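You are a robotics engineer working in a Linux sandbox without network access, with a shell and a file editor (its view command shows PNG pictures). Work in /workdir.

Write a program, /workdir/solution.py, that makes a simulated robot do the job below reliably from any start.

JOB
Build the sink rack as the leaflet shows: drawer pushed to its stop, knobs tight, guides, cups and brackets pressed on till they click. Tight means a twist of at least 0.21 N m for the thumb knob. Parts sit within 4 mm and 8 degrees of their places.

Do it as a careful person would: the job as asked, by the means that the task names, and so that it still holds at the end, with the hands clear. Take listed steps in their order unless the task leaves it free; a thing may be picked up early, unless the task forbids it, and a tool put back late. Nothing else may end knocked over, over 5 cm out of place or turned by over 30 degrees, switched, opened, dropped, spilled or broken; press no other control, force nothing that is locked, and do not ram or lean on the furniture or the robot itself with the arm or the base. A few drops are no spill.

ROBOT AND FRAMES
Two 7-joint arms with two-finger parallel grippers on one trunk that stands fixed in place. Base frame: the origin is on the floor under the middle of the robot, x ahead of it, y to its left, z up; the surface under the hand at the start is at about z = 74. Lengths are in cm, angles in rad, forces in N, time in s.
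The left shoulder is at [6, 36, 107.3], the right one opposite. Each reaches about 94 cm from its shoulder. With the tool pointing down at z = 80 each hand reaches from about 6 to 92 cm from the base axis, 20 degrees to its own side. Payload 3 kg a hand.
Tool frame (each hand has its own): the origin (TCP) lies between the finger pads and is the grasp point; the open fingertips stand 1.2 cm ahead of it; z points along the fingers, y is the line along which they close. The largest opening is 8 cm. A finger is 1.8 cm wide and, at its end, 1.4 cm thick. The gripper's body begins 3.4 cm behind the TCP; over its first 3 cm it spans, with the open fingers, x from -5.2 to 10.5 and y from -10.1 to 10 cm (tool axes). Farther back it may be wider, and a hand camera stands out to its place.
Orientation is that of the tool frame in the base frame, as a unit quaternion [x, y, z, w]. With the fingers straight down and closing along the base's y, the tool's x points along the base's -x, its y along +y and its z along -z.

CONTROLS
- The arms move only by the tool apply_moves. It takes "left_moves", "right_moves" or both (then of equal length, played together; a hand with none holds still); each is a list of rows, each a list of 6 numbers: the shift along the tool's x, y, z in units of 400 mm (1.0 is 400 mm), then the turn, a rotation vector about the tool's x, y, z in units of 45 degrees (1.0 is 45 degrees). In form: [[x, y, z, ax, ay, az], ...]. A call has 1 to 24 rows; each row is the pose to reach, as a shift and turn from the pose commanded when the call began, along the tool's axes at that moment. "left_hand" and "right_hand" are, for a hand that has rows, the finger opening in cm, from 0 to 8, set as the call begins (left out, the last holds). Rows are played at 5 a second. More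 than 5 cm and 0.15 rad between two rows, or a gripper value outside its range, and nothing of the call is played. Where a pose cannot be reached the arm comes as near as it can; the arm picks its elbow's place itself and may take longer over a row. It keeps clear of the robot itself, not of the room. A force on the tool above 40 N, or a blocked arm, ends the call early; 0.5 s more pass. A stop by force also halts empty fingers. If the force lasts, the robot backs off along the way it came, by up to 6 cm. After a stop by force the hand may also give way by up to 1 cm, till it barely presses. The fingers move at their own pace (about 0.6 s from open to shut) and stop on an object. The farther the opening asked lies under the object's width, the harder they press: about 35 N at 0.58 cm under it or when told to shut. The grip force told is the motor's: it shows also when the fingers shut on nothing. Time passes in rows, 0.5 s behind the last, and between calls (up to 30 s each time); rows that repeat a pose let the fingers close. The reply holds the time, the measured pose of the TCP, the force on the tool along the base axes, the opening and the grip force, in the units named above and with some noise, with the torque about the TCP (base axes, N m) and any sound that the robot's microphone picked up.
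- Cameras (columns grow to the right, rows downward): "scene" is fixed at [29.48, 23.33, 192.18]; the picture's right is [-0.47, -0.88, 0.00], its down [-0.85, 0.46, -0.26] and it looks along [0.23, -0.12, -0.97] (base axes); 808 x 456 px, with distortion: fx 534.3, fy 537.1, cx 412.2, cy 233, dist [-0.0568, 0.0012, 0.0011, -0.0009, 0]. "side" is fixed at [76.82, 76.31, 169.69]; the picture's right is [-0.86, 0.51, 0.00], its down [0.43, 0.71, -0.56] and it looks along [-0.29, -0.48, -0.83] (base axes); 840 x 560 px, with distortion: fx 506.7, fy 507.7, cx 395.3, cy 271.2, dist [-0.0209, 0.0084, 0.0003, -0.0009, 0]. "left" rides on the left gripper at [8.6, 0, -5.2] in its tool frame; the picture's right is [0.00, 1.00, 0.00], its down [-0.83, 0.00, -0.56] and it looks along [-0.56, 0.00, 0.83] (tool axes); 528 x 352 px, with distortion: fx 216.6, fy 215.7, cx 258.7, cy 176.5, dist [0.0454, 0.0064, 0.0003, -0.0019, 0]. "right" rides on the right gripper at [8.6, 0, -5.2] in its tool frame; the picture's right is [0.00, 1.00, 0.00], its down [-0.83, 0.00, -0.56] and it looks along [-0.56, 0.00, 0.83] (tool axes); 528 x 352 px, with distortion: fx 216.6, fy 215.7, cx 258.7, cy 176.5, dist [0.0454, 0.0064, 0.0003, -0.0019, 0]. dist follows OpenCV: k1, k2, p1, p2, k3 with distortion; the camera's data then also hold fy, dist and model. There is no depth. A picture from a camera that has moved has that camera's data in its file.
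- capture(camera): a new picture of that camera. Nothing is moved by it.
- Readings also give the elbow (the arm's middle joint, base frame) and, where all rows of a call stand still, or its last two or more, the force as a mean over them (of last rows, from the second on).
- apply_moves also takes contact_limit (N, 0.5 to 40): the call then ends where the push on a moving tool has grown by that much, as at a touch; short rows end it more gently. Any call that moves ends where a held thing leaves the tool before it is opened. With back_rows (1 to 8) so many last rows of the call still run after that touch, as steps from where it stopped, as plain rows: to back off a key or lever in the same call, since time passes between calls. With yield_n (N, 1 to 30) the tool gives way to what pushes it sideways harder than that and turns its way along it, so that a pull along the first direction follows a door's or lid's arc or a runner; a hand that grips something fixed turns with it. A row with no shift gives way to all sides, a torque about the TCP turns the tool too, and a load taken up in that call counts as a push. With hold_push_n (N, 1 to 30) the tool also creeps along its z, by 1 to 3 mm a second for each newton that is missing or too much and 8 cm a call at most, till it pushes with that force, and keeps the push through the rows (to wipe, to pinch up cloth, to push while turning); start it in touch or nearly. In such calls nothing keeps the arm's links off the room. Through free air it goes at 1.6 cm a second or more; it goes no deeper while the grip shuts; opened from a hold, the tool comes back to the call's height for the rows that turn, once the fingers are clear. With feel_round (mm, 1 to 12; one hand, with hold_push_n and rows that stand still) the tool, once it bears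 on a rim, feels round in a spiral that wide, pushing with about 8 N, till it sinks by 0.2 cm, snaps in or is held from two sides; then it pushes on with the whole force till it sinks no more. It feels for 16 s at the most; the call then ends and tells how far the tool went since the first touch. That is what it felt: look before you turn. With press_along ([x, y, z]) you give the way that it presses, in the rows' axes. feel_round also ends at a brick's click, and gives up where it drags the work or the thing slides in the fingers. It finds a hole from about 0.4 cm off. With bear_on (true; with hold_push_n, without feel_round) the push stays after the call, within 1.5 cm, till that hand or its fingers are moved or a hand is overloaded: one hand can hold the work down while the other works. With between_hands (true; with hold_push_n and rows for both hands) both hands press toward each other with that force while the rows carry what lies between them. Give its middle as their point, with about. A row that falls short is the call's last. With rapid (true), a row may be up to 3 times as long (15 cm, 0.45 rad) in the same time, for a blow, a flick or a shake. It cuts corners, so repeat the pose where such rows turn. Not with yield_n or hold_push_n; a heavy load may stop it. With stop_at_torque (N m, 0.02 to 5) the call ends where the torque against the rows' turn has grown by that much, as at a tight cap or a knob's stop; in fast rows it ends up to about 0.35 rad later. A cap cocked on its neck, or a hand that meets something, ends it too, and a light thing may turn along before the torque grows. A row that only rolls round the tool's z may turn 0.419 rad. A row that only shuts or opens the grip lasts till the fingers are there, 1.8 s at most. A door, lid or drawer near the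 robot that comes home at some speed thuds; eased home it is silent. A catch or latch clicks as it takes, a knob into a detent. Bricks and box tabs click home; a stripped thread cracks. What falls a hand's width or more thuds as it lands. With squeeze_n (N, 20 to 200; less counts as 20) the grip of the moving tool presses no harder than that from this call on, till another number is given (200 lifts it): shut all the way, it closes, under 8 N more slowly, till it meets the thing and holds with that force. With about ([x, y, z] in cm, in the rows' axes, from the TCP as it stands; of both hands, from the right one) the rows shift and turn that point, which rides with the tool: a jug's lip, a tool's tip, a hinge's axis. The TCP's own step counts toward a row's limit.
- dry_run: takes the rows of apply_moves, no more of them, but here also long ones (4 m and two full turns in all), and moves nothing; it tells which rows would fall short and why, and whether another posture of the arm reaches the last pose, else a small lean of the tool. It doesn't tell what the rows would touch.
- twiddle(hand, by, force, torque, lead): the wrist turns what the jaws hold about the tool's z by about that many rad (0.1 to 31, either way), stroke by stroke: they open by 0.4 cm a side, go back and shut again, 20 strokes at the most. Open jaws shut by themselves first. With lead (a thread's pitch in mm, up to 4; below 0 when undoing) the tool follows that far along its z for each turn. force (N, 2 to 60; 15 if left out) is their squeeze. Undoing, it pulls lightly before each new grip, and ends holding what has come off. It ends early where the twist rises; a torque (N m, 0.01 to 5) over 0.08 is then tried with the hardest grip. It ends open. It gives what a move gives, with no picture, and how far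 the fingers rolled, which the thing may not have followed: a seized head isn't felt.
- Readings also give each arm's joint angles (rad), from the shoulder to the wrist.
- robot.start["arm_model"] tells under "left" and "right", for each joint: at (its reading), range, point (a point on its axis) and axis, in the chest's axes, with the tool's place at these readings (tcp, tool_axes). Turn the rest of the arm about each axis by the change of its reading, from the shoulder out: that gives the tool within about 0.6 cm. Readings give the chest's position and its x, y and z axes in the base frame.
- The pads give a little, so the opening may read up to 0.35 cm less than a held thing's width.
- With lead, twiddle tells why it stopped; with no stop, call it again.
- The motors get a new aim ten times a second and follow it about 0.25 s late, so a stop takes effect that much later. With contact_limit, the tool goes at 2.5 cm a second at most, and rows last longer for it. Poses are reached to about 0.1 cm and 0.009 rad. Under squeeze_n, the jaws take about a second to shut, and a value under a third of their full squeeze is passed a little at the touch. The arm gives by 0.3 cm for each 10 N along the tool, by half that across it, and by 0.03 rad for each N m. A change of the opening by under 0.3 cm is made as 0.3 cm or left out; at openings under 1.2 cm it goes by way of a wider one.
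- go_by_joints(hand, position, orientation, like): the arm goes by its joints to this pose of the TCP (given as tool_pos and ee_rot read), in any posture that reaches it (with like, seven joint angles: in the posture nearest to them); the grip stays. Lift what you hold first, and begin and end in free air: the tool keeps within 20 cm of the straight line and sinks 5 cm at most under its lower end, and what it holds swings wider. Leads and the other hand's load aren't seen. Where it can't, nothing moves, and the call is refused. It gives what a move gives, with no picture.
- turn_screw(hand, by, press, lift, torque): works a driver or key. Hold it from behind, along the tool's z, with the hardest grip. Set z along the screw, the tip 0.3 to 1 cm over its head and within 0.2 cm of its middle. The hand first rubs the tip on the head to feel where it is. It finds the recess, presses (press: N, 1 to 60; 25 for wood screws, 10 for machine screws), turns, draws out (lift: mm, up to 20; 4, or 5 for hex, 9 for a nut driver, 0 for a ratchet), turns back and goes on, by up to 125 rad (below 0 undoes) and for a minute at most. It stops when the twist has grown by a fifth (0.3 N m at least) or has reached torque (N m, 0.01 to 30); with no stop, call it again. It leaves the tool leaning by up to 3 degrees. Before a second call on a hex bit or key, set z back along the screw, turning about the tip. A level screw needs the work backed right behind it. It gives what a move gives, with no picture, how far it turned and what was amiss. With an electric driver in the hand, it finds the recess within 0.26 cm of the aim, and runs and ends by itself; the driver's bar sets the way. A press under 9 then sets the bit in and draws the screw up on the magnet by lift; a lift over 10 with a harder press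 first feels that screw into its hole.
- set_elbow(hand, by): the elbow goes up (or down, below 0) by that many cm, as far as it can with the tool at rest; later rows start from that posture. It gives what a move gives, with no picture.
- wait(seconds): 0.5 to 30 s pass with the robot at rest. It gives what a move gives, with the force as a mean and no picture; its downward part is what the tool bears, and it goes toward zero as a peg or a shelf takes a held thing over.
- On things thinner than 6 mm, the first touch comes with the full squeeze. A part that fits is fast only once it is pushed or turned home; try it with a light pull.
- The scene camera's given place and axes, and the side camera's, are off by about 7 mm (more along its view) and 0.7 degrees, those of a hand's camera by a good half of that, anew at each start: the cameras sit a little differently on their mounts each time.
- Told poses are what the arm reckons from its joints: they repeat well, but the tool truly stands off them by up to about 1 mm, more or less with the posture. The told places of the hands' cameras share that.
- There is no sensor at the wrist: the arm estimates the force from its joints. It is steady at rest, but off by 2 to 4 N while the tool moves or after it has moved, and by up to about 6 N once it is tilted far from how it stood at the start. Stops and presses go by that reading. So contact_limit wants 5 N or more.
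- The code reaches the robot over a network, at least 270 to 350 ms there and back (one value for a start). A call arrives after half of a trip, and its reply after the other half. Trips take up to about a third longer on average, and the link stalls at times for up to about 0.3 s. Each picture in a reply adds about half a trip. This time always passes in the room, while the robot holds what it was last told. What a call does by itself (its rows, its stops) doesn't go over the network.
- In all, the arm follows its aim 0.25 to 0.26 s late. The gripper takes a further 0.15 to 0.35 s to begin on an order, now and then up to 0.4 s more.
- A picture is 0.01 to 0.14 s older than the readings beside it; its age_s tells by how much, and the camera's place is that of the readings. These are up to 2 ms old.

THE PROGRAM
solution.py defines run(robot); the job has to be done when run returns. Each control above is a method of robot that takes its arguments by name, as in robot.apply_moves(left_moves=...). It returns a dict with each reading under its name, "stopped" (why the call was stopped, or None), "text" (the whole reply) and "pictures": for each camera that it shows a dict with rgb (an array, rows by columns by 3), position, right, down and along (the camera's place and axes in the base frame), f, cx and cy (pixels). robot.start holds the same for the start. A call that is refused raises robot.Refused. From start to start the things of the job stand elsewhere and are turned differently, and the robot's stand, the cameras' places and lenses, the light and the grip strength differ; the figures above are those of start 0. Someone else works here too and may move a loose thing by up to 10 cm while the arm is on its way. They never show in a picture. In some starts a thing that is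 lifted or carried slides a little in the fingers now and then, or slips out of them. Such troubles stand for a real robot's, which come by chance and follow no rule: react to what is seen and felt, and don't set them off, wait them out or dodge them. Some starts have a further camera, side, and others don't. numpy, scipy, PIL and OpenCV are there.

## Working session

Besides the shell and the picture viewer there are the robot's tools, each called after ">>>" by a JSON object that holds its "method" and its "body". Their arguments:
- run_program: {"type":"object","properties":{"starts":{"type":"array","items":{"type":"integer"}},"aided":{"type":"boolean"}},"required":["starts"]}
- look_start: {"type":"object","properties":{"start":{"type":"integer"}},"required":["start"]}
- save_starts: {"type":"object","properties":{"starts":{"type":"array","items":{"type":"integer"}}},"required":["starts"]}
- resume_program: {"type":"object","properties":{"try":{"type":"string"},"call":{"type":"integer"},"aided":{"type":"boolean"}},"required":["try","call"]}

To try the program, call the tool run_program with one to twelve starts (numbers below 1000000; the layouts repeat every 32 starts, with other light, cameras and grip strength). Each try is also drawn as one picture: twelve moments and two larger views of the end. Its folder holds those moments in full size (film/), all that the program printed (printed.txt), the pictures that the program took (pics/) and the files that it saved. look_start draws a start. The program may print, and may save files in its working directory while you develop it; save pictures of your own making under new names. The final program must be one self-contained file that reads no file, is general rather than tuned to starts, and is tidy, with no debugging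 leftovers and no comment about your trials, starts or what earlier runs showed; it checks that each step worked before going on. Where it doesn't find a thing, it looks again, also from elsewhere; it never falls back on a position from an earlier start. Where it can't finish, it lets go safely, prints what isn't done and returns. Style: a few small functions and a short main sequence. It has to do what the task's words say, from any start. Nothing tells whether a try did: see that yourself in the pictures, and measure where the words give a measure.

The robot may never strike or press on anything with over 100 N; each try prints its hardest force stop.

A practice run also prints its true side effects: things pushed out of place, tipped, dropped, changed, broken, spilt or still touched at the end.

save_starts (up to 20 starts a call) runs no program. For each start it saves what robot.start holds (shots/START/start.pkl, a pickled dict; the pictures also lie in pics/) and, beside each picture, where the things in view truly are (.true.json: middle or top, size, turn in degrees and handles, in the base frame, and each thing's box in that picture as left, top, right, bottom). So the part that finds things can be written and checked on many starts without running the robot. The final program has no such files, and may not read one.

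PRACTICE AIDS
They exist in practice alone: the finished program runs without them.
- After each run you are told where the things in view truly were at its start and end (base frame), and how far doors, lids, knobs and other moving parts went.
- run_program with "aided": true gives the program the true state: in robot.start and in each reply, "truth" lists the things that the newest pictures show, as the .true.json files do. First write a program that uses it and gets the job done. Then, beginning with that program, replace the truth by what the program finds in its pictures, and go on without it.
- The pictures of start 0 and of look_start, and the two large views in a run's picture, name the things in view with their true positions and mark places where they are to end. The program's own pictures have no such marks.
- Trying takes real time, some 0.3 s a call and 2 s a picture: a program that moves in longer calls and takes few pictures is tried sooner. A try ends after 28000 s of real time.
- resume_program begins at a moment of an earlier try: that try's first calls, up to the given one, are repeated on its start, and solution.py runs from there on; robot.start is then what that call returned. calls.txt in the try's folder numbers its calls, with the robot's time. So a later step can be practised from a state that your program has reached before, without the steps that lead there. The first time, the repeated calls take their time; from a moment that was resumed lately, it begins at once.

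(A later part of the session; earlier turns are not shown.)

```bash
cd /workdir; cat src/d_vision.py
```

```text
# ------------------------------------------------------------------ pictures

MOUNT = frame((8.64, 0, -5.22), (-0.5623, 0, 0.8269), np.array([-0.8269, 0, -0.5623]))
ANY = (-2, -1, 998, 999)
TINTS = {  # ramps up and down over hue (degrees), saturation and lightness; 'dark' goes by the surroundings
    'white': (ANY, (-2, -1, 0.05, 0.1), (0.6, 0.8, 998, 999)),
    'pale': (ANY, (-2, -1, 0.1, 0.15), (0.28, 0.4, 998, 999)),
    'dark': (ANY, (-2, -1, 0.15, 0.28), (-2, -1, 0.53, 0.7)),
    'grey': ((208, 228, 290, 310), (0.025, 0.055, 0.16, 0.24), (0.25, 0.36, 998, 999)),
    'beige': ((48, 56, 74, 88), (0.08, 0.16, 0.42, 0.55), (0.25, 0.42, 998, 999)),
    'wood': ((47, 54, 66, 71), (0.2, 0.32, 998, 999), ANY),
    'brass': ((63, 69, 90, 100), (0.28, 0.48, 998, 999), ANY),
    'orange': ((16, 27, 47, 53), (0.18, 0.36, 998, 999), ANY),
    'green': ((95, 115, 172, 188), (0.05, 0.12, 998, 999), ANY),
    'blue': ((190, 205, 260, 280), (0.22, 0.34, 998, 999), ANY),
    'red': ((0, 8, 30, 36), (0.22, 0.36, 998, 999), ANY),
}


def fill(canvas, pixels, value):
    cv2.fillConvexPoly(canvas, cv2.convexHull((pixels * 16).astype(np.int32)), value, shift=4)


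class View:
    """A picture from a hand's camera, freed of the lens's distortion. `free` marks the pixels that show the room."""

    def __init__(self, arm, picture):
        self.arm, self.tints = arm, {}
        self.tool = frame(picture['position'], picture['along'], np.array(picture['down'])) @ inv(MOUNT)
        self.tool[:3, 3] = arm.pose[:3, 3]
        self.lens = np.array([[picture['f'], 0, picture['cx']], [0, picture['fy'], picture['cy']], [0, 0, 1]])
        raw = np.ascontiguousarray(picture['rgb'], np.uint8)
        self.size = raw.shape[1::-1]
        maps = cv2.initUndistortRectifyMap(self.lens, np.array(picture['dist']), None, self.lens, self.size, cv2.CV_32FC1)
        self.rgb = cv2.remap(raw, *maps, cv2.INTER_CUBIC, borderMode=cv2.BORDER_REPLICATE)
        free = cv2.remap(np.ones(raw.shape[:2], np.uint8), *maps, cv2.INTER_NEAREST)
        for piece in finger_pieces(arm.width):
            fill(free, self.pixels(carry(self.tool, piece.corners)), 0)
        self.free = cv2.erode(free, np.ones((7, 7)), borderValue=0)
        self.hands = [Thing(hand_kind(round(arm.other.width, 1)), arm.other.pose)]
        self.blot = 71 if arm.load or arm.other.load else int(1100 / (self.eye[2] - TABLE)) | 1
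        samples = raw[::4, ::4].reshape(-1, 3).astype(np.float32)
        samples = samples[samples.max(1) < 252]
        self.white = samples[samples.min(1) >= np.percentile(samples.min(1), 90)].mean(0)

    @property
    def pose(self):
        return self.tool @ MOUNT @ self.arm.camera_fix

    @property
    def eye(self):
        return self.pose[:3, 3]

    @property
    def matrix(self):
        return self.lens @ inv(self.pose)[:3]

    def pixels(self, points):
        seen = carry(self.matrix, points)
        return seen[..., :2] / np.maximum(seen[..., 2:], 0.2)

    def shows(self, points):
        columns, rows = np.clip(self.pixels(points).round(), 0, np.subtract(self.size, 1)).astype(int).T
        return (self.free[rows, columns] > 0) & (carry(self.matrix, points)[:, 2] > 3)

    def smooth(self):
        return cv2.GaussianBlur(self.rgb.astype(np.float32), (0, 0), 0.7) / self.white

    def tint(self, name):
        """How surely each pixel has that tint, from 0 to 255."""
        if not self.tints:
            red, green, blue = cv2.split(np.log(self.smooth() + 0.02))
            saturation, hue = cv2.cartToPolar(red - green, green - blue, angleInDegrees=True)
            surroundings = cv2.morphologyEx(green, cv2.MORPH_CLOSE, np.ones((self.blot, self.blot)))
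            for tint, ramps in TINTS.items():
                sure, lightness = 255, np.exp(green - 0.65 * surroundings * (tint == 'dark'))
                for value, (a, b, c, d) in zip((hue, saturation, lightness), ramps):
                    sure = sure * np.clip(np.minimum((value - a) / (b - a), (d - value) / (d - c)), 0, 1)
                self.tints[tint] = sure.astype(np.uint8)
        return self.tints[name]

    def hidden(self, points, things):
        """Which of the points lie behind the things or the other hand."""
        eye, hidden = self.eye, np.zeros(len(points), bool)
        rays = unit(points - eye)
        for thing in things + self.hands:
            to_thing, back = thing.middle - eye, inv(thing.pose)
            near = np.linalg.norm(np.cross(rays, to_thing), axis=1) < thing.kind.shape.radius + 0.2
            hidden[near] |= thing.kind.shape.hides(carry(back, points[near]), carry(back, eye), thing.kind.margin)
        return hidden


def blank(canvas, matrix, things, tints, over=np.inf):
    """Sets to zero where the things show one of the tints, or stand higher than `over`."""
    for thing in things:
        for corners, tint in thing.kind.shape.patches:
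            if tint in tints and tint != 'white' or (corners @ thing.pose[2, :3]).max() + thing.pose[2, 3] > over:
                seen = carry(matrix @ thing.pose, corners)
                if seen[:, 2].min() > 2:
                    fill(canvas, seen[:, :2] / seen[:, 2:], 0)


def plan(views, tint, height, known=()):
    """Map, on the relief's grid, of how surely the views agree on a tint at that height that no known thing explains."""
    cells = np.array([[0, Relief.CELL, Relief.CORNER[0]], [Relief.CELL, 0, Relief.CORNER[1]], [0, 0, height], [0, 0, 1]])
    total, count = np.zeros(Relief.SIZE, np.float32), np.full(Relief.SIZE, 0.5, np.float32)
    for view in views:
        shown, new = view.free.copy(), np.ones_like(view.free)
        blank(shown, view.matrix, known, [], height + 3)
        blank(new, view.matrix, [*known, *view.hands], [tint])
        layers = shown, view.tint(tint) * shown * cv2.erode(new, np.ones((5, 5)))
        free, sure = (cv2.warpPerspective(layer, view.matrix @ cells, Relief.SIZE[::-1], flags=cv2.WARP_INVERSE_MAP | 1)
                      for layer in layers)
        total += sure
        count += free
    return total / count / 255


def spots(views, tint, height, size, known):
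    """Places where a patch of that tint and about that size stands out, the clearest first."""
    coarse = 2 * Relief.CELL
    sure = cv2.resize(plan(views, tint, height, known), None, fx=0.5, fy=0.5, interpolation=cv2.INTER_AREA)
    peaks = cv2.GaussianBlur(sure, (0, 0), 0.35 * size / coarse) - cv2.GaussianBlur(sure, (0, 0), 1.1 * size / coarse)
    cells = np.argwhere((peaks > 0.025) & (peaks == cv2.dilate(peaks, np.ones((9, 9)))))
    return [np.r_[Relief.CORNER + (cell + 0.25) * coarse, height] for cell in cells[np.argsort(-peaks[tuple(cells.T)])]]


# ------------------------------------------------------------------ finding things by their tints

class Judge:
    """Tells how well a kind of thing, in poses near one place, agrees with the tints in the views."""
    TILE = 96

    def __init__(self, kind, middle, views, others, most=4, margin=1):
        self.shape, self.tints = kind.shape, sorted({patch[1] for patch in kind.shape.patches})
        self.reach = max(1.25 * kind.shape.radius + 1, kind.shape.radius + margin)
        probes = middle + 0.4 * kind.shape.radius * np.array([X, -X, Y, -Y])
        views = sorted((view for view in views if view.shows(probes).any()), key=lambda view: np.linalg.norm(view.eye - middle))
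        tiles = sorted((self.tile(view, middle, others) for view in views[:most + 2]), key=lambda tile: -tile[0])[:most]
        self.views = [tile[1] for tile in tiles]
        if tiles:
            self.matrices, self.eyes, free, sure = (np.array(column) for column in list(zip(*tiles))[2:])
            self.free, self.sure = np.vstack(free), [np.vstack(sure[:, k]).astype(np.float32) for k in range(len(self.tints))]

    def tile(self, view, middle, others):
        """Worth, view, camera, free pixels and tints of a small picture that is centred on the place."""
        eye, size = view.eye, (self.TILE, self.TILE)
        distance = np.linalg.norm(middle - eye)
        focal, half = self.TILE / 2 * distance / self.reach, self.TILE / 2
        matrix = np.array([[focal, 0, half], [0, focal, half], [0, 0, 1]]) @ inv(frame(eye, middle - eye, view.pose[:3, 1]))[:3]
        warp = view.matrix[:, :3] @ inv(matrix[:, :3])
        free, *sure = (cv2.warpPerspective(layer, warp, size, flags=cv2.WARP_INVERSE_MAP | 1)
                       for layer in [view.free] + [view.tint(tint) for tint in self.tints])
        grid = np.mgrid[1:self.TILE:3, 1:self.TILE:3][::-1].reshape(2, -1).T
        rays = np.c_[grid, np.ones(len(grid))] @ inv(matrix[:, :3]).T
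        depths = np.clip((eye[2] - middle[2]) / np.maximum(-rays[:, 2], 1e-3), distance / 2, distance + self.reach)
        hidden = view.hidden(eye + rays * depths[:, None], others).reshape(self.TILE // 3, -1)
        free[np.kron(hidden, np.ones((3, 3))) > 0] = 0
        blank(free, matrix, others + view.hands, self.tints)
        free = cv2.erode(free, np.ones((5, 5)))
        near = [np.maximum(0, 1 - cv2.distanceTransform((layer * free < 128).view(np.uint8), cv2.DIST_L2, 3) / 14) for layer in sure]
        return free[24:-24, 24:-24].mean() ** 2 / distance, view, matrix, eye, free, np.stack([np.divide(sure, 255), near], -1)

    def score(self, pose):
        """From 0 to 1: how much more each tint shows inside its outline than round it."""
        if not self.views:
            return 0
        corners = carry(pose, self.shape.patch_corners)
        seen = carry(self.matrices, corners)
        pixels = np.clip(seen[..., :2] / np.maximum(seen[..., 2:], 0.2), -200, 300)
        farthest = np.maximum.reduceat(np.linalg.norm(corners - self.eyes[:, None], axis=2), self.shape.patch_firsts[:-1], axis=1)
        canvas = np.zeros((len(self.views), self.TILE, self.TILE), np.uint8)
        for tile, points, order in zip(canvas, pixels, np.argsort(-farthest)):
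            for k in order:
                fill(tile, points[slice(*self.shape.patch_firsts[k:k + 2])], 1 + self.tints.index(self.shape.patches[k][1]))
        total, weights = 0, 1e-6
        for k, sure in enumerate(self.sure):
            outline = (canvas.reshape(self.free.shape) == k + 1).view(np.uint8)
            inside, ring = outline & self.free, (cv2.dilate(outline, np.ones((9, 9))) - outline) & self.free
            (within, near), round_it = cv2.mean(sure, inside)[:2], cv2.mean(sure, ring)[0]
            share = cv2.countNonZero(inside) / (cv2.countNonZero(outline) + 1)
            weight = min(1, cv2.countNonZero(outline) * (2 * self.reach / self.TILE) ** 2 / len(self.views) / 1.5)
            total += weight * max(within - round_it, 0.3 * near * (1 - round_it)) * min(1, 2 * share)
            weights += weight
        return total / weights - max(0, TABLE - 0.3 - corners[:, 2].min()) / 3

    def climb(self, pose, spread, steps, basis=None):
        """The best score and pose that random steps of shrinking size find."""
        best, step = self.score(pose), None
        for size in np.geomspace(1.2, 0.25, steps):
            if step is None:
                step = RANDOM.normal(size=6) * spread * size * (RANDOM.random(6) < 0.6)
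                if basis is not None:
                    step = basis @ step
                elif RANDOM.random() < 0.25:
                    step[:3] = 2 * step[0] * unit(pose[:3, RANDOM.integers(3)] * (1, 1, 0))
            trial = nudged(pose, carry(pose, self.shape.middle), step)
            score = self.score(trial)
            best, pose, step = (score, trial, step) if score > best else (best, pose, None)
        return best, pose


def nudged(pose, pivot, step):
    return shift(pivot) @ untwist(step) @ shift(-pivot) @ pose


def floor_at(things, spot):
    """Height of the table, or of the highest floor of a thing, under the spot."""
    floors = [thing.pose[2, 3] + FLOORS[thing.kind] for thing in things if thing.kind in FLOORS
              and (np.abs(carry(inv(thing.pose), spot)[:2]) < thing.kind.shape.corners.max(0)[:2]).all()]
    return max([TABLE] + [floor for floor in floors if floor < spot[2] + 1])


def resting(kind, ways, points, spot, floor):
    """The poses in which the thing lies in one of the ways on the floor, with one of those points of it over the spot."""
    poses = []
    for way, yaw, point in itertools.product(ways, kind.yaws, np.atleast_2d(points)):
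        pose = turn(Z, yaw) @ way
        poses.append(shift(*(spot - carry(pose, point))[:2], floor - carry(pose, kind.shape.corners)[:, 2].min()) @ pose)
    return poses


def guesses(kind, poses, views, others, count, steps, known=()):
    """The best of the poses, unlike each other and improved, with their scores; the best first."""
    judge = Judge(kind, carry(np.array(poses), kind.shape.middle).mean(0), views, others, 3 if count > 1 else 2)
    scores, starts = np.array([judge.score(pose) for pose in poses]), list(known)
    for k in np.argsort(-scores):
        if len(starts) < count and scores[k] > 0.05 and all(kind.angle(poses[k], other) > 30 for other in starts):
            starts.append(poses[k])
    return sorted((judge.climb(pose, kind.spread(pose), steps) for pose in starts), key=lambda guess: -guess[0])


# ------------------------------------------------------------------ fitting edges

def edge_samples(thing, view, others, reach):
    """For the edge points that show: edge strength across each, by half pixels, and how they move in the picture
    with the thing (the first six columns) and with the camera."""
    shape, camera = thing.kind.shape, view.pose
    index = shape.seen_from(carry(inv(thing.pose), camera[:3, 3]))
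    points = carry(thing.pose, shape.points[index])
    keep = view.shows(points) & ~view.hidden(points, others)
    index, points = index[keep], points[keep]
    pixels, seen = view.pixels(points), carry(inv(camera), points)
    along = unit(view.pixels(points + 0.01 * shape.along[index] @ thing.pose[:3, :3].T) - pixels)
    across = along[:, ::-1] * (1, -1)
    steps = np.arange(-reach - 0.5, reach + 0.6, 0.5)
    places = (pixels[:, None] + steps[:, None] * across[:, None])[:, None] + (np.arange(-1, 2)[:, None] * along[:, None])[:, :, None]
    if not len(points):
        return np.zeros((0, len(steps) - 2)), np.zeros((0, 12))
    colours = cv2.remap(view.smooth(), places.reshape(len(points), -1, 2).astype(np.float32), None, cv2.INTER_CUBIC,
                        borderMode=cv2.BORDER_REPLICATE).reshape(len(points), 3, -1, 3).mean(1)
    strength = np.linalg.norm(colours[:, 2:] - colours[:, :-2], axis=2)
    slope = across * view.lens.diagonal()[:2] / seen[:, 2:]
    by_camera = np.c_[slope, -(slope * seen[:, :2]).sum(1) / seen[:, 2]]
    by_room = by_camera @ camera[:3, :3].T
    return strength, np.c_[by_room, np.cross(points - thing.middle, by_room), -by_camera, -np.cross(seen, by_camera)]


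def ridges(strength):
    """Edge strength, capped and measured against its surroundings."""
    capped = (strength / (strength + 0.08)).astype(np.float32)
    return capped - cv2.GaussianBlur(capped, (0, 1), 5, borderType=cv2.BORDER_REPLICATE)


def best_step(strength, moves, spread):
    """The step, drawn round zero with that spread, that lays the points on the strongest edges."""
    gain, middle, rows = ridges(strength), strength.shape[1] // 2, np.arange(len(strength))
    mean, scatter = np.zeros(len(spread)), np.eye(len(spread))
    for blur in (3, 3, 2, 2, 1.5, 1, 1, 0.5):
        draws = RANDOM.multivariate_normal(mean, scatter, 250, method='cholesky')
        columns = np.clip(np.rint(2 * (draws * spread) @ moves.T).astype(int) + middle, 0, 2 * middle)
        scores = cv2.GaussianBlur(gain, (0, 1), blur)[rows, columns].mean(1) - 0.001 * (draws ** 2).sum(1)
        elite = draws[np.argsort(-scores)[:25]]
        scatter = 0.8 * np.cov((elite - mean).T, ddof=0) + 0.2 * scatter + 1e-6 * np.eye(len(spread))
        mean = elite.mean(0)
    return mean * spread


def nearest_edges(strength):
    """Offset (pixels) and weight of the edge nearest to each point."""
    offsets, rows = (np.arange(1, strength.shape[1] - 1) - strength.shape[1] // 2) / 2, np.arange(len(strength))
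    inner = strength[:, 1:-1]
    merit = ((inner >= strength[:, :-2]) & (inner > strength[:, 2:])) * inner * np.exp(-0.5 * (offsets / 1.2) ** 2)
    peak = merit.argmax(1)
    before, at, after = (strength[rows, peak + k] for k in range(3))
    offset = offsets[peak] + 0.25 * (before - after) / np.minimum(before - 2 * at + after, -1e-6)
    weight = (merit[rows, peak] > 0) * at ** 2 / (at ** 2 + 0.05 ** 2) / (1 + (offset / 0.9) ** 2) ** 2
    return np.where(weight > 0, offset, 0), weight


def weakest_agreement(moves, weights):
    """How well the edges agree that fix the thing along the line where they agree least."""
    ways, few = unit(moves[:, :3]), 2 * np.eye(3)
    return eigh(ways.T * weights @ ways + few * weights.mean(), ways.T @ ways + few, eigvals_only=True)[0]


def fit(thing, views, others, spread, basis=np.eye(6), camera_spread=np.zeros(6), searches=(1, 0.35)):
    """Moves the thing, and with a camera spread the first view's camera, till its edges lie on those in the views.
    `spread` is how far off it may be along the axes of `basis`. Returns how well the edges agree, from 0 to 1."""
    arm, spread = views[0].arm, np.r_[spread, camera_spread]
    scale = np.eye(12) * spread
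    scale[:6, :6] = basis @ scale[:6, :6]
    scale, gone, agreement = scale[:, spread > 0], np.zeros((spread > 0).sum()), 0
    for search in (*searches, 0, 0, 0, 0):
        samples = [edge_samples(thing, view, others, 14 if search else 3) for view in views]
        strength, moves = (np.vstack(column) for column in zip(*samples))
        if len(strength) < 12:
            return 0
        if search:
            some = RANDOM.permutation(len(moves))[:900]
            step = best_step(strength[some], moves[some] @ scale, np.full(len(gone), search))
        else:
            offsets, weights = nearest_edges(strength)
            weighted, agreement = (moves @ scale).T * weights, weakest_agreement(moves, weights)
            step = np.linalg.solve(weighted @ moves @ scale + 4 * np.eye(len(gone)), weighted @ offsets - 4 * gone)
        gone += step
        thing.pose = nudged(thing.pose, thing.middle, scale[:6] @ step)
        arm.camera_fix = arm.camera_fix @ untwist(scale[6:] @ step)
    return agreement


def contrast(thing, shape, views, others):
    """From -1 to 1: how far the views agree that this part of the thing is darker than what shows round it."""
    steps = [0.5] * 3
    for view in views:
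        eye = carry(inv(thing.pose), view.eye)
        index = shape.seen_from(eye)
        rim, rays = shape.points[index], shape.points[index] - eye
        across = unit(np.cross(rays, shape.along[index])) * np.linalg.norm(rays, axis=1, keepdims=True) / 130
        across *= np.sign((across * (shape.face_a + shape.face_b)[index]).sum(1, keepdims=True))
        inner, outer = (carry(thing.pose, rim + side * across) for side in SIDES)
        keep = view.shows(outer) & ~view.hidden(carry(thing.pose, rim - 0.3 * unit(rays)), [thing, *others])
        keep &= ~np.any([part.hides(eye + 2 * (rays + across), eye) for part in thing.kind.dark_parts], axis=0)
        lightness = np.log(view.smooth()[..., 2] + 0.03)
        inside, outside = (map_coordinates(lightness, view.pixels(points[keep]).T[::-1], order=1, mode='nearest') for points in (inner, outer))
        steps.extend(np.clip((outside - inside) / 0.25, -1, 1))
    return np.mean(steps)


def showing(thing, judge, others):
    """From 0 to 1: how well the thing's colours show where it is taken to be."""
    tinted = max(judge.score(thing.pose), 0)
    darker = [contrast(thing, shape, judge.views, others) for shape in thing.kind.dark_parts]
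    return max(0, np.mean(darker)) * min(1, 3 * tinted) if darker else tinted


def merit(thing, views, others, spread=None):
    """Fits the thing to the best of the views and tells, from 0 to about 1, how well tints and edges then agree."""
    judge = Judge(thing.kind, thing.middle, views, others)
    if not judge.views:
        return 0
    agreement = fit(thing, judge.views, others, thing.kind.slack(thing.pose) if spread is None else spread)
    return np.sqrt(showing(thing, judge, others) * agreement) / thing.kind.plain


def refit(thing, views, others):
    """Fits a thing that can only have moved along the table."""
    return merit(thing, views, others, thing.kind.slack(thing.pose) * (1, 1, 0, 0, 0, 1))


def level(kind, pose):
    """The pose of a round thing, spun so that its grips stand upright."""
    if kind.spin is None:
        return pose
    return max((pose @ spin for spin in turns(kind.spin, 120)), key=lambda spun: spun[2, :3] @ np.cross(Y, kind.spin))


def laid_flat(thing, others):
    """The thing in the nearest pose in which it rests flat on what is under it, and by how many degrees that tilts it."""
    kind, pose = thing.kind, level(thing.kind, thing.pose)
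    up = max((pose[:3, :3] @ (rest @ inv(same))[2, :3] for rest in kind.rests for same in kind.alike), key=lambda up: up[2])
    tilt = np.arccos(min(up[2], 1))
    pose = nudged(pose, thing.middle, np.r_[0, 0, 0, unit(np.cross(up, Z)) * tilt])
    return Thing(kind, raised(pose, floor_at(others, thing.middle) - carry(pose, kind.shape.corners)[:, 2].min())), np.degrees(tilt)


def settle(thing, views, others):
    """Like `merit`, but takes the thing to lie flat unless the views speak against that."""
    worth = merit(thing, views, others)
    flat, tilt = laid_flat(thing, others)
    flat_worth = merit(flat, views, others, thing.kind.slack(flat.pose) * (1, 1, 0.3, 0, 0, 1)) if tilt < 25 else 0
    if flat_worth > 0.9 * worth and not clashes(flat, others):
        thing.pose = flat.pose
        return max(worth, flat_worth)
    thing.pose = level(thing.kind, thing.pose)
    return 0.95 * worth


def clashes(thing, others):
    """Whether the thing would fill room that another fills."""
    points = carry(thing.pose, thing.kind.shape.points[::5])
    return any((other.kind.shape.depth(carry(inv(other.pose), points)) < -0.2).mean() > 0.2 for other in others
               if np.linalg.norm(other.middle - thing.middle) < other.kind.shape.radius + 1)


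def weighed(kind, poses, views, others):
    """Merit and fitted pose for each of the poses."""
    things = [Thing(kind, pose) for pose in poses]
    return [(settle(thing, views, others) * (not clashes(thing, others)), thing.pose) for thing in things]


def best_of(found):
    return max([(0, None), *found], key=lambda entry: entry[0])


def resolve(kind, pose, views, others):
    """The merit and the likeliest pose of a thing that lies about where that pose says, in whatever way."""
    found = [(0, pose)]
    for count, steps in ((4, 40), (6, 50)) if kind.leans else ((3, 70),):
        middle = carry(found[0][1], kind.shape.middle)
        poses = resting(kind, kind.rests + kind.leans, kind.shape.middle, middle, floor_at(others, middle))
        found = guesses(kind, poses, views, others, count, steps, [guess[1] for guess in found[:2]])
    return best_of(weighed(kind, [pose for score, pose in found[:3] if score > 0.8 * found[0][0]], views, others))


def sightings(kind, views, others, allowed):
    """Rough poses in which the views seem to show a thing of that kind at an allowed spot, the likeliest first."""
    found = []
    for tint, points, size in kind.cues:
        heights = [TABLE + 0.2 + carry(rest, points)[..., 2].mean() - carry(rest, kind.shape.corners)[:, 2].min() for rest in kind.rests]
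        heights = [max(heights), min(heights)] if np.ptp(heights) > 4 else [np.median(heights)]
        heights += [heights[-1] + other.pose[2, 3] - TABLE for other in others if other.kind is SHELF and other.fitted]
        for height in heights:
            for spot in list(filter(allowed, spots(views, tint, height, size, others)))[:20]:
                found += guesses(kind, resting(kind, kind.rests, points, spot, floor_at(others, spot)), views, others, 1, 30)
    things = [Thing(kind, pose) for score, pose in sorted(found, key=lambda guess: -guess[0])[:10] if score > 0.15]
    return [thing.pose for thing in sorted(things, key=lambda thing: -merit(thing, views, others))]


def search(kind, views, others, allowed, known=(), tries=3):
    """The merit and the pose of the clearest thing of that kind that the views show, at a known pose or elsewhere."""
    def leads():
        yield from known
        yield from sightings(kind, views, others, allowed)

    best, tried = best_of(weighed(kind, known, views, others)), []
    for pose in leads() if best[0] < CLEAR else ():
        middle = carry(pose, kind.shape.middle)
        if all(np.linalg.norm(middle - place) > 0.8 for place in tried):
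            tried.append(middle)
            worth, pose = resolve(kind, pose, views, others)
            DEBUG > 1 and print('    ', kind.name, middle.round(1), round(worth, 2))
            best = best_of([best, (worth and worth * allowed(carry(pose, kind.shape.middle)), pose)])
        if len(tried) == tries or best[0] > CLEAR:
            break
    twin = best_of(weighed(kind, [best[1] @ twin for twin in kind.twins if best[1] is not None], views, others))
    return twin if twin[0] > 1.08 * best[0] else best


DOUBTFUL, SURE, CLEAR = 0.42, 0.6, 0.8
```

```bash
cd /workdir; cat src/e_look.py src/f_stock.py
```

```text
# ------------------------------------------------------------------ looking

SLANTS = (20, 34, 48)


def capture(arm):
    return View(arm, arm.shop.call('capture', camera=arm.side)['pictures'][arm.side])


def vantages(arm, points, distance, slants, left_out):
    """Tool poses from which the camera looks at the points, the lines of sight, and the cost of each."""
    middle, relief, in_sight = points.mean(0), arm.shop.relief(), arm.shop.relief(*left_out)
    cameras = np.array([shift(middle) @ turn(Z, heading) @ turn(X, 180 - slant) @ shift(0, 0, -distance * stretch)
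                        for heading in range(0, 360, 30) for slant in slants for stretch in (1, 1.25, 1.55)])
    tools, eyes = cameras @ inv(MOUNT), cameras[:, :3, 3]
    costs, joints = arm.costs(tools, relief)
    costs += 2.5 * (np.linalg.norm(eyes - middle, axis=1) / distance - 1)
    if arm.other.load:
        back, hand = inv(arm.other.pose), hand_kind(round(arm.other.width, 1)).shape
        costs += [5 * hand.hides(carry(back, points), carry(back, eye)).mean() for eye in eyes]
        costs[arm.gaps(joints) < 3.5] = np.inf
    costs[relief.headroom(carry(tools, arm.outline()), relief.wide) < 1.5] = np.inf
    rays = unit(eyes[:, None] - points)
    sights = points[:, None] + rays[:, :, None] * np.arange(1.5, distance, 0.5)[:, None]
    costs += 5 * (in_sight.headroom(sights, in_sight.top) < -0.3).mean(1)
    return tools, unit(eyes - middle), costs


def look(arm, points, distance, count, slants=SLANTS, left_out=(), had=()):
    """Pictures of the points from several sides, other than those of the views already had."""
    points, views = np.atleast_2d(points), []
    tools, lines, costs = vantages(arm, points, distance, slants, left_out)

    def likeness(line):
        return 6 * np.maximum(0, 1 - np.linalg.norm(lines - line, axis=1) / 0.85)

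    costs += sum(likeness(unit(view.eye - points.mean(0))) for view in had)
    for _ in range(count + 5):
        if len(views) == count or not np.isfinite(costs).any():
            break
        best = np.argmin(costs + np.linalg.norm(twist(inv(arm.pose) @ tools)[:, 3:], axis=1) * 0.4)
        try:
            arm.travel(tools[best], None if arm.load else WIDEST)
            views.append(capture(arm))
        except Blocked as trouble:
            print(trouble)
        costs += likeness(lines[best])
        costs[best] = np.inf
    return views


class Shop:
    """The robot, its arms and what is known of the things on the table."""

    def __init__(self, robot):
        self.robot, self.readings, self.things = robot, dict(robot.start), []
        self.arms = [Arm(self, 'left'), Arm(self, 'right')]
        self.known, self.table, self.ground = False, None, np.full(Relief.SIZE, TABLE, np.float32)
        self.clicks, self.setbacks, self.last_seen = 0, 0, {}

    def call(self, name, **arguments):
        """Gives an order to the robot; counts the clicks heard and notices a load that is lost."""
        try:
            reply = getattr(self.robot, name)(**arguments)
        except self.robot.Refused as refusal:
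            raise Blocked(f'the robot refused: {refusal}') from refusal
        self.readings.update(reply)
        self.clicks += 'snap' in reply.get('text', '')
        for arm in self.arms:
            if arm.load and arm.width < min(arm.grip.width / 2, 0.6):
                lost, arm.load = Thing(arm.load.kind, arm.pose @ arm.hold), None
                self.last_seen[lost.kind] = lost.middle
                raise Trouble(f'the {lost.kind.name} has left the {arm.side} hand')
        return reply

    @property
    def base(self):
        return self.all(BASE)[0]

    @property
    def holder(self):
        return next((arm for arm in self.arms if arm.load), None)

    def move(self, thing, pose):
        """Notes a new pose of the thing; the parts of the rack move together."""
        change = pose @ inv(thing.pose)
        for other in self.things:
            if other is thing or thing.fitted and other.fitted:
                other.pose = change @ other.pose

    def missing(self, kind):
        """How many things of that kind are not accounted for."""
        return COUNTS[kind] - len(self.all(kind)) - any(arm.load and arm.load.kind is kind for arm in self.arms)

    def whims(self, costs):
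        """Random extra costs that grow with each setback, so that a step is tried in new ways."""
        return RANDOM.random(np.shape(costs)) * 1.5 * self.setbacks

    def forget(self, thing):
        self.things.remove(thing)
        self.last_seen[thing.kind] = thing.middle

    def all(self, kind):
        return [thing for thing in self.things if thing.kind is kind]

    def without(self, *left_out):
        return [thing for thing in self.things if thing not in left_out]

    def relief(self, *left_out):
        return Relief(self.without(*left_out) if self.known else [UNSEEN], self.ground)

    def loose(self, kind):
        return [thing for thing in self.all(kind) if not thing.fitted]

    def on_table(self, spot, margin):
        return Relief.under(spot, self.table) > margin

    def reach(self, spot):
        """How far out the nearer arm has to reach for the spot."""
        return min(arm.reach(spot) for arm in self.arms)

    def at_hand(self, spot):
        return self.on_table(spot, -1.5) and self.reach(spot) < 95

    def handiest_arm(self, spot):
        return min(self.arms, key=lambda arm: abs(arm.reach(spot) - EASY_REACH))


# ------------------------------------------------------------------ taking stock

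def table_top(views):
    """Map of how far inside the table's edge each spot is."""
    bright = (plan(views, 'pale', TABLE) > 0.45).astype(np.uint8)
    outlines = cv2.findContours(cv2.morphologyEx(bright, cv2.MORPH_OPEN, np.ones((7, 7))), cv2.RETR_EXTERNAL, cv2.CHAIN_APPROX_SIMPLE)[0]
    areas = [cv2.contourArea(outline) for outline in outlines]
    top = np.zeros_like(bright)
    cv2.fillConvexPoly(top, cv2.convexHull(np.vstack([o for o, area in zip(outlines, areas) if area > max(areas) / 5])), 1)
    return Relief.CELL * (cv2.distanceTransform(top, cv2.DIST_L2, 3) - cv2.distanceTransform(1 - top, cv2.DIST_L2, 3))


def cloths(views):
    """Heights of the cloths on the table."""
    cloth = (plan(views, 'blue', TABLE + 1) + plan(views, 'red', TABLE + 1) > 0.35).astype(np.uint8)
    cloth = cv2.morphologyEx(cloth, cv2.MORPH_CLOSE, np.ones((3, 3)))
    cloth &= cv2.dilate(cv2.erode(cloth, np.ones((19, 19))), np.ones((49, 49)))
    return TABLE + np.minimum(4, 1.5 * Relief.CELL * cv2.distanceTransform(cloth, cv2.DIST_L2, 3))


def likeliest(kind, poses, views, others):
    """The merit and pose of a big thing that stands level near one of the poses."""
    judge = Judge(kind, carry(np.array(poses), kind.shape.middle).mean(0), views, others, 5, 10)
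    best = np.argsort([judge.score(pose) for pose in poses])[-3:]
    things = [Thing(kind, judge.climb(poses[k], kind.spread(poses[k]) / 2, 50)[1]) for k in best]
    return best_of((merit(thing, views, others, kind.slack(thing.pose) * (2, 2, 0, 0, 0, 1)), thing.pose) for thing in things)


def furnish(shop, kind, poses, views):
    """Adds a tray or the leaflet, which stands near one of the poses."""
    worth, pose = likeliest(kind, poses, views, shop.things)
    if worth:
        shop.things.append(Thing(kind, pose))


def behind(base):
    """Where the leaflet may stand."""
    return [shift(base.middle[0] + x, base.middle[1] + y, TABLE) @ turn(Z, yaw) @ LEAFLET.rests[0]
            for x in np.arange(14, 31, 1.5) for y in np.arange(-9, 10, 1.5) for yaw in range(-105, -74, 6)]


def beneath(part):
    """Where the tray under a part may lie."""
    return [shift(part.middle[0] + x, part.middle[1] + y, TABLE) @ turn(Z, -90) for x in range(-17, 6, 2) for y in range(-13, 10, 2)]


def survey(shop, forward=(50, 76), sideways=((12, 35, 58), (10, -15, -40)), distance=33, slants=(10, 22)):
    """Pictures of the whole table."""
    views = []
    for arm, columns in zip(shop.arms, sideways):
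        for k, y in enumerate(columns):
            for x in forward[::(-1) ** k]:
                views += look(arm, (x, y, TABLE), distance, 1, slants)
    return views


def calibrate(arm):
    """Finds how the hand's camera really sits, from pictures of the base; returns these."""
    base, others = arm.shop.base, arm.shop.without(arm.shop.base)
    for _ in range(3):
        views = look(arm, carry(base.pose, [(u, v, 2) for u, v in STUDS]), 19, 5, (8, 30, 48))
        for reach in (1, 1.5, 1):
            trial, arm.camera_fix, agreement = Thing(BASE, base.pose), SAME, 0
            for _ in range(2 * (len(views) > 3)):
                trial.pose[2, 3] = TABLE
                agreement = fit(trial, views, others, BASE.slack(base.pose) * (reach, reach, 0.2, 0.5, 0.5, reach), camera_spread=CAMERA_SLACK)
            DEBUG and print(arm.side, len(views), round(agreement, 2), (twist(arm.camera_fix) * [1, 1, 1, 57, 57, 57]).round(2), trial.middle.round(2))
            if agreement > 0.33:
                base.pose = trial.pose
                return views
        arm.camera_fix = SAME
        inspect(arm, base)
    raise Trouble(f'the {arm.side} camera cannot be calibrated')


def within(distance, middle):
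    return lambda spot: np.linalg.norm((spot - middle)[:2]) < distance


def close_views(arm, thing, count=2, farther=0, had=(), slants=SLANTS):
    """Pictures of the thing; a free other hand takes those that this one cannot."""
    points, views = carry(thing.pose, thing.kind.shape.points[::len(thing.kind.shape.points) // 14]), []
    for taker in (arm,) if arm.shop.holder else (arm, arm.other):
        if len(views) < count:
            views += look(taker, points, 10 + thing.kind.shape.radius + farther, count - len(views), slants, [thing], [*had, *views])
    return views


def inspect(arm, thing):
    """Looks closely at a loose thing, or for it round its place, and corrects its pose. Returns the views that show it."""
    shop, kind = arm.shop, thing.kind
    for count, farther in ((2, 0), (2, 10), (3, 0)):
        views = close_views(arm, thing, count, farther)
        worth, pose = search(kind, views, shop.without(thing), within(14, thing.middle), [thing.pose])
        DEBUG and print('inspect', kind.name, thing.middle.round(1), len(views), round(worth, 2), pose is None or np.round(gap(pose, thing.pose), 1))
        moved = worth > DOUBTFUL and np.linalg.norm(carry(pose, kind.shape.middle) - thing.middle)
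        if worth > DOUBTFUL:
            thing.pose = pose
        if worth > SURE and moved < 3 and not farther:
            return views
        if worth < DOUBTFUL and farther:
            break
    return []


def gather(shop, kind, views, closely):
    """Adds what the views show of the missing things of that kind."""
    refuted = []
    while shop.missing(kind) and len(refuted) < 3:
        worth, pose = search(kind, views, shop.things, lambda spot: shop.at_hand(spot) and not any(near(spot) for near in refuted))
        DEBUG and print('gather', kind.name, round(worth, 2), pose is None or carry(pose, kind.shape.middle).round(1))
        if worth < DOUBTFUL:
            return
        thing = Thing(kind, pose)
        shop.things.append(thing)
        if closely and not inspect(shop.handiest_arm(thing.middle), thing):
            shop.things.remove(thing)
            refuted.append(within(3, carry(pose, kind.shape.middle)))


def look_again(shop, kind):
    """Looks for a missing thing round where one was last seen, then all over the table."""
    if kind in shop.last_seen:
        spot = shop.last_seen.pop(kind)
        spot[2] = floor_at(shop.things, spot)
        gather(shop, kind, look(shop.handiest_arm(spot), spot + np.c_[circle(5, sides=8), np.ones(8)], 24, 4, (10, 25, 40)), True)
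    if shop.missing(kind):
        forward = np.arange(RANDOM.uniform(36, 46), 92, 16)
        sideways = np.array([(14, 31, 48, 65), (2, -15, -32, -49)]) + RANDOM.uniform(-6, 6)
        gather(shop, kind, survey(shop, forward, sideways, 21, (5, 15, 28)), True)


def take_stock(shop):
    """Finds all the parts and the things round them, and calibrates the cameras."""
    views = survey(shop)
    shop.table, cloth = table_top(views), cloths(views)
    for kind in (BASE, DRAWER, POST, SHELF, CUP):
        gather(shop, kind, views, False)
    base = shop.base
    furnish(shop, LEAFLET, behind(base), views)
    base.fitted, shop.known, shop.ground = True, True, np.maximum(cloth, TABLE + 4)
    for arm in shop.arms[::-1]:
        views += calibrate(arm)
    shop.things = shop.without(*shop.all(CUP))
    furnish(shop, DRAWER_TRAY, beneath(shop.all(DRAWER)[0]), views)
    furnish(shop, SHELF_TRAY, beneath(shop.all(SHELF)[0]), views)
    for thing in shop.without(base):
        (settle if thing.kind in COUNTS else refit)(thing, views, shop.without(thing))
    small = (CUP, ROD, BRACKET, KNOB, GUIDE)
    for kind in small:
        gather(shop, kind, views, False)
    shop.table, shop.ground = table_top(views[:12]), cloths(views[:12])
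    for kind in (DRAWER, *small):
        for thing in shop.all(kind):
            if not inspect(shop.handiest_arm(thing.middle), thing):
                shop.things.remove(thing)
        gather(shop, kind, views, True)


CAMERA_SLACK = np.repeat([0.25, 0.005], 3)
DEBUG = 0
```

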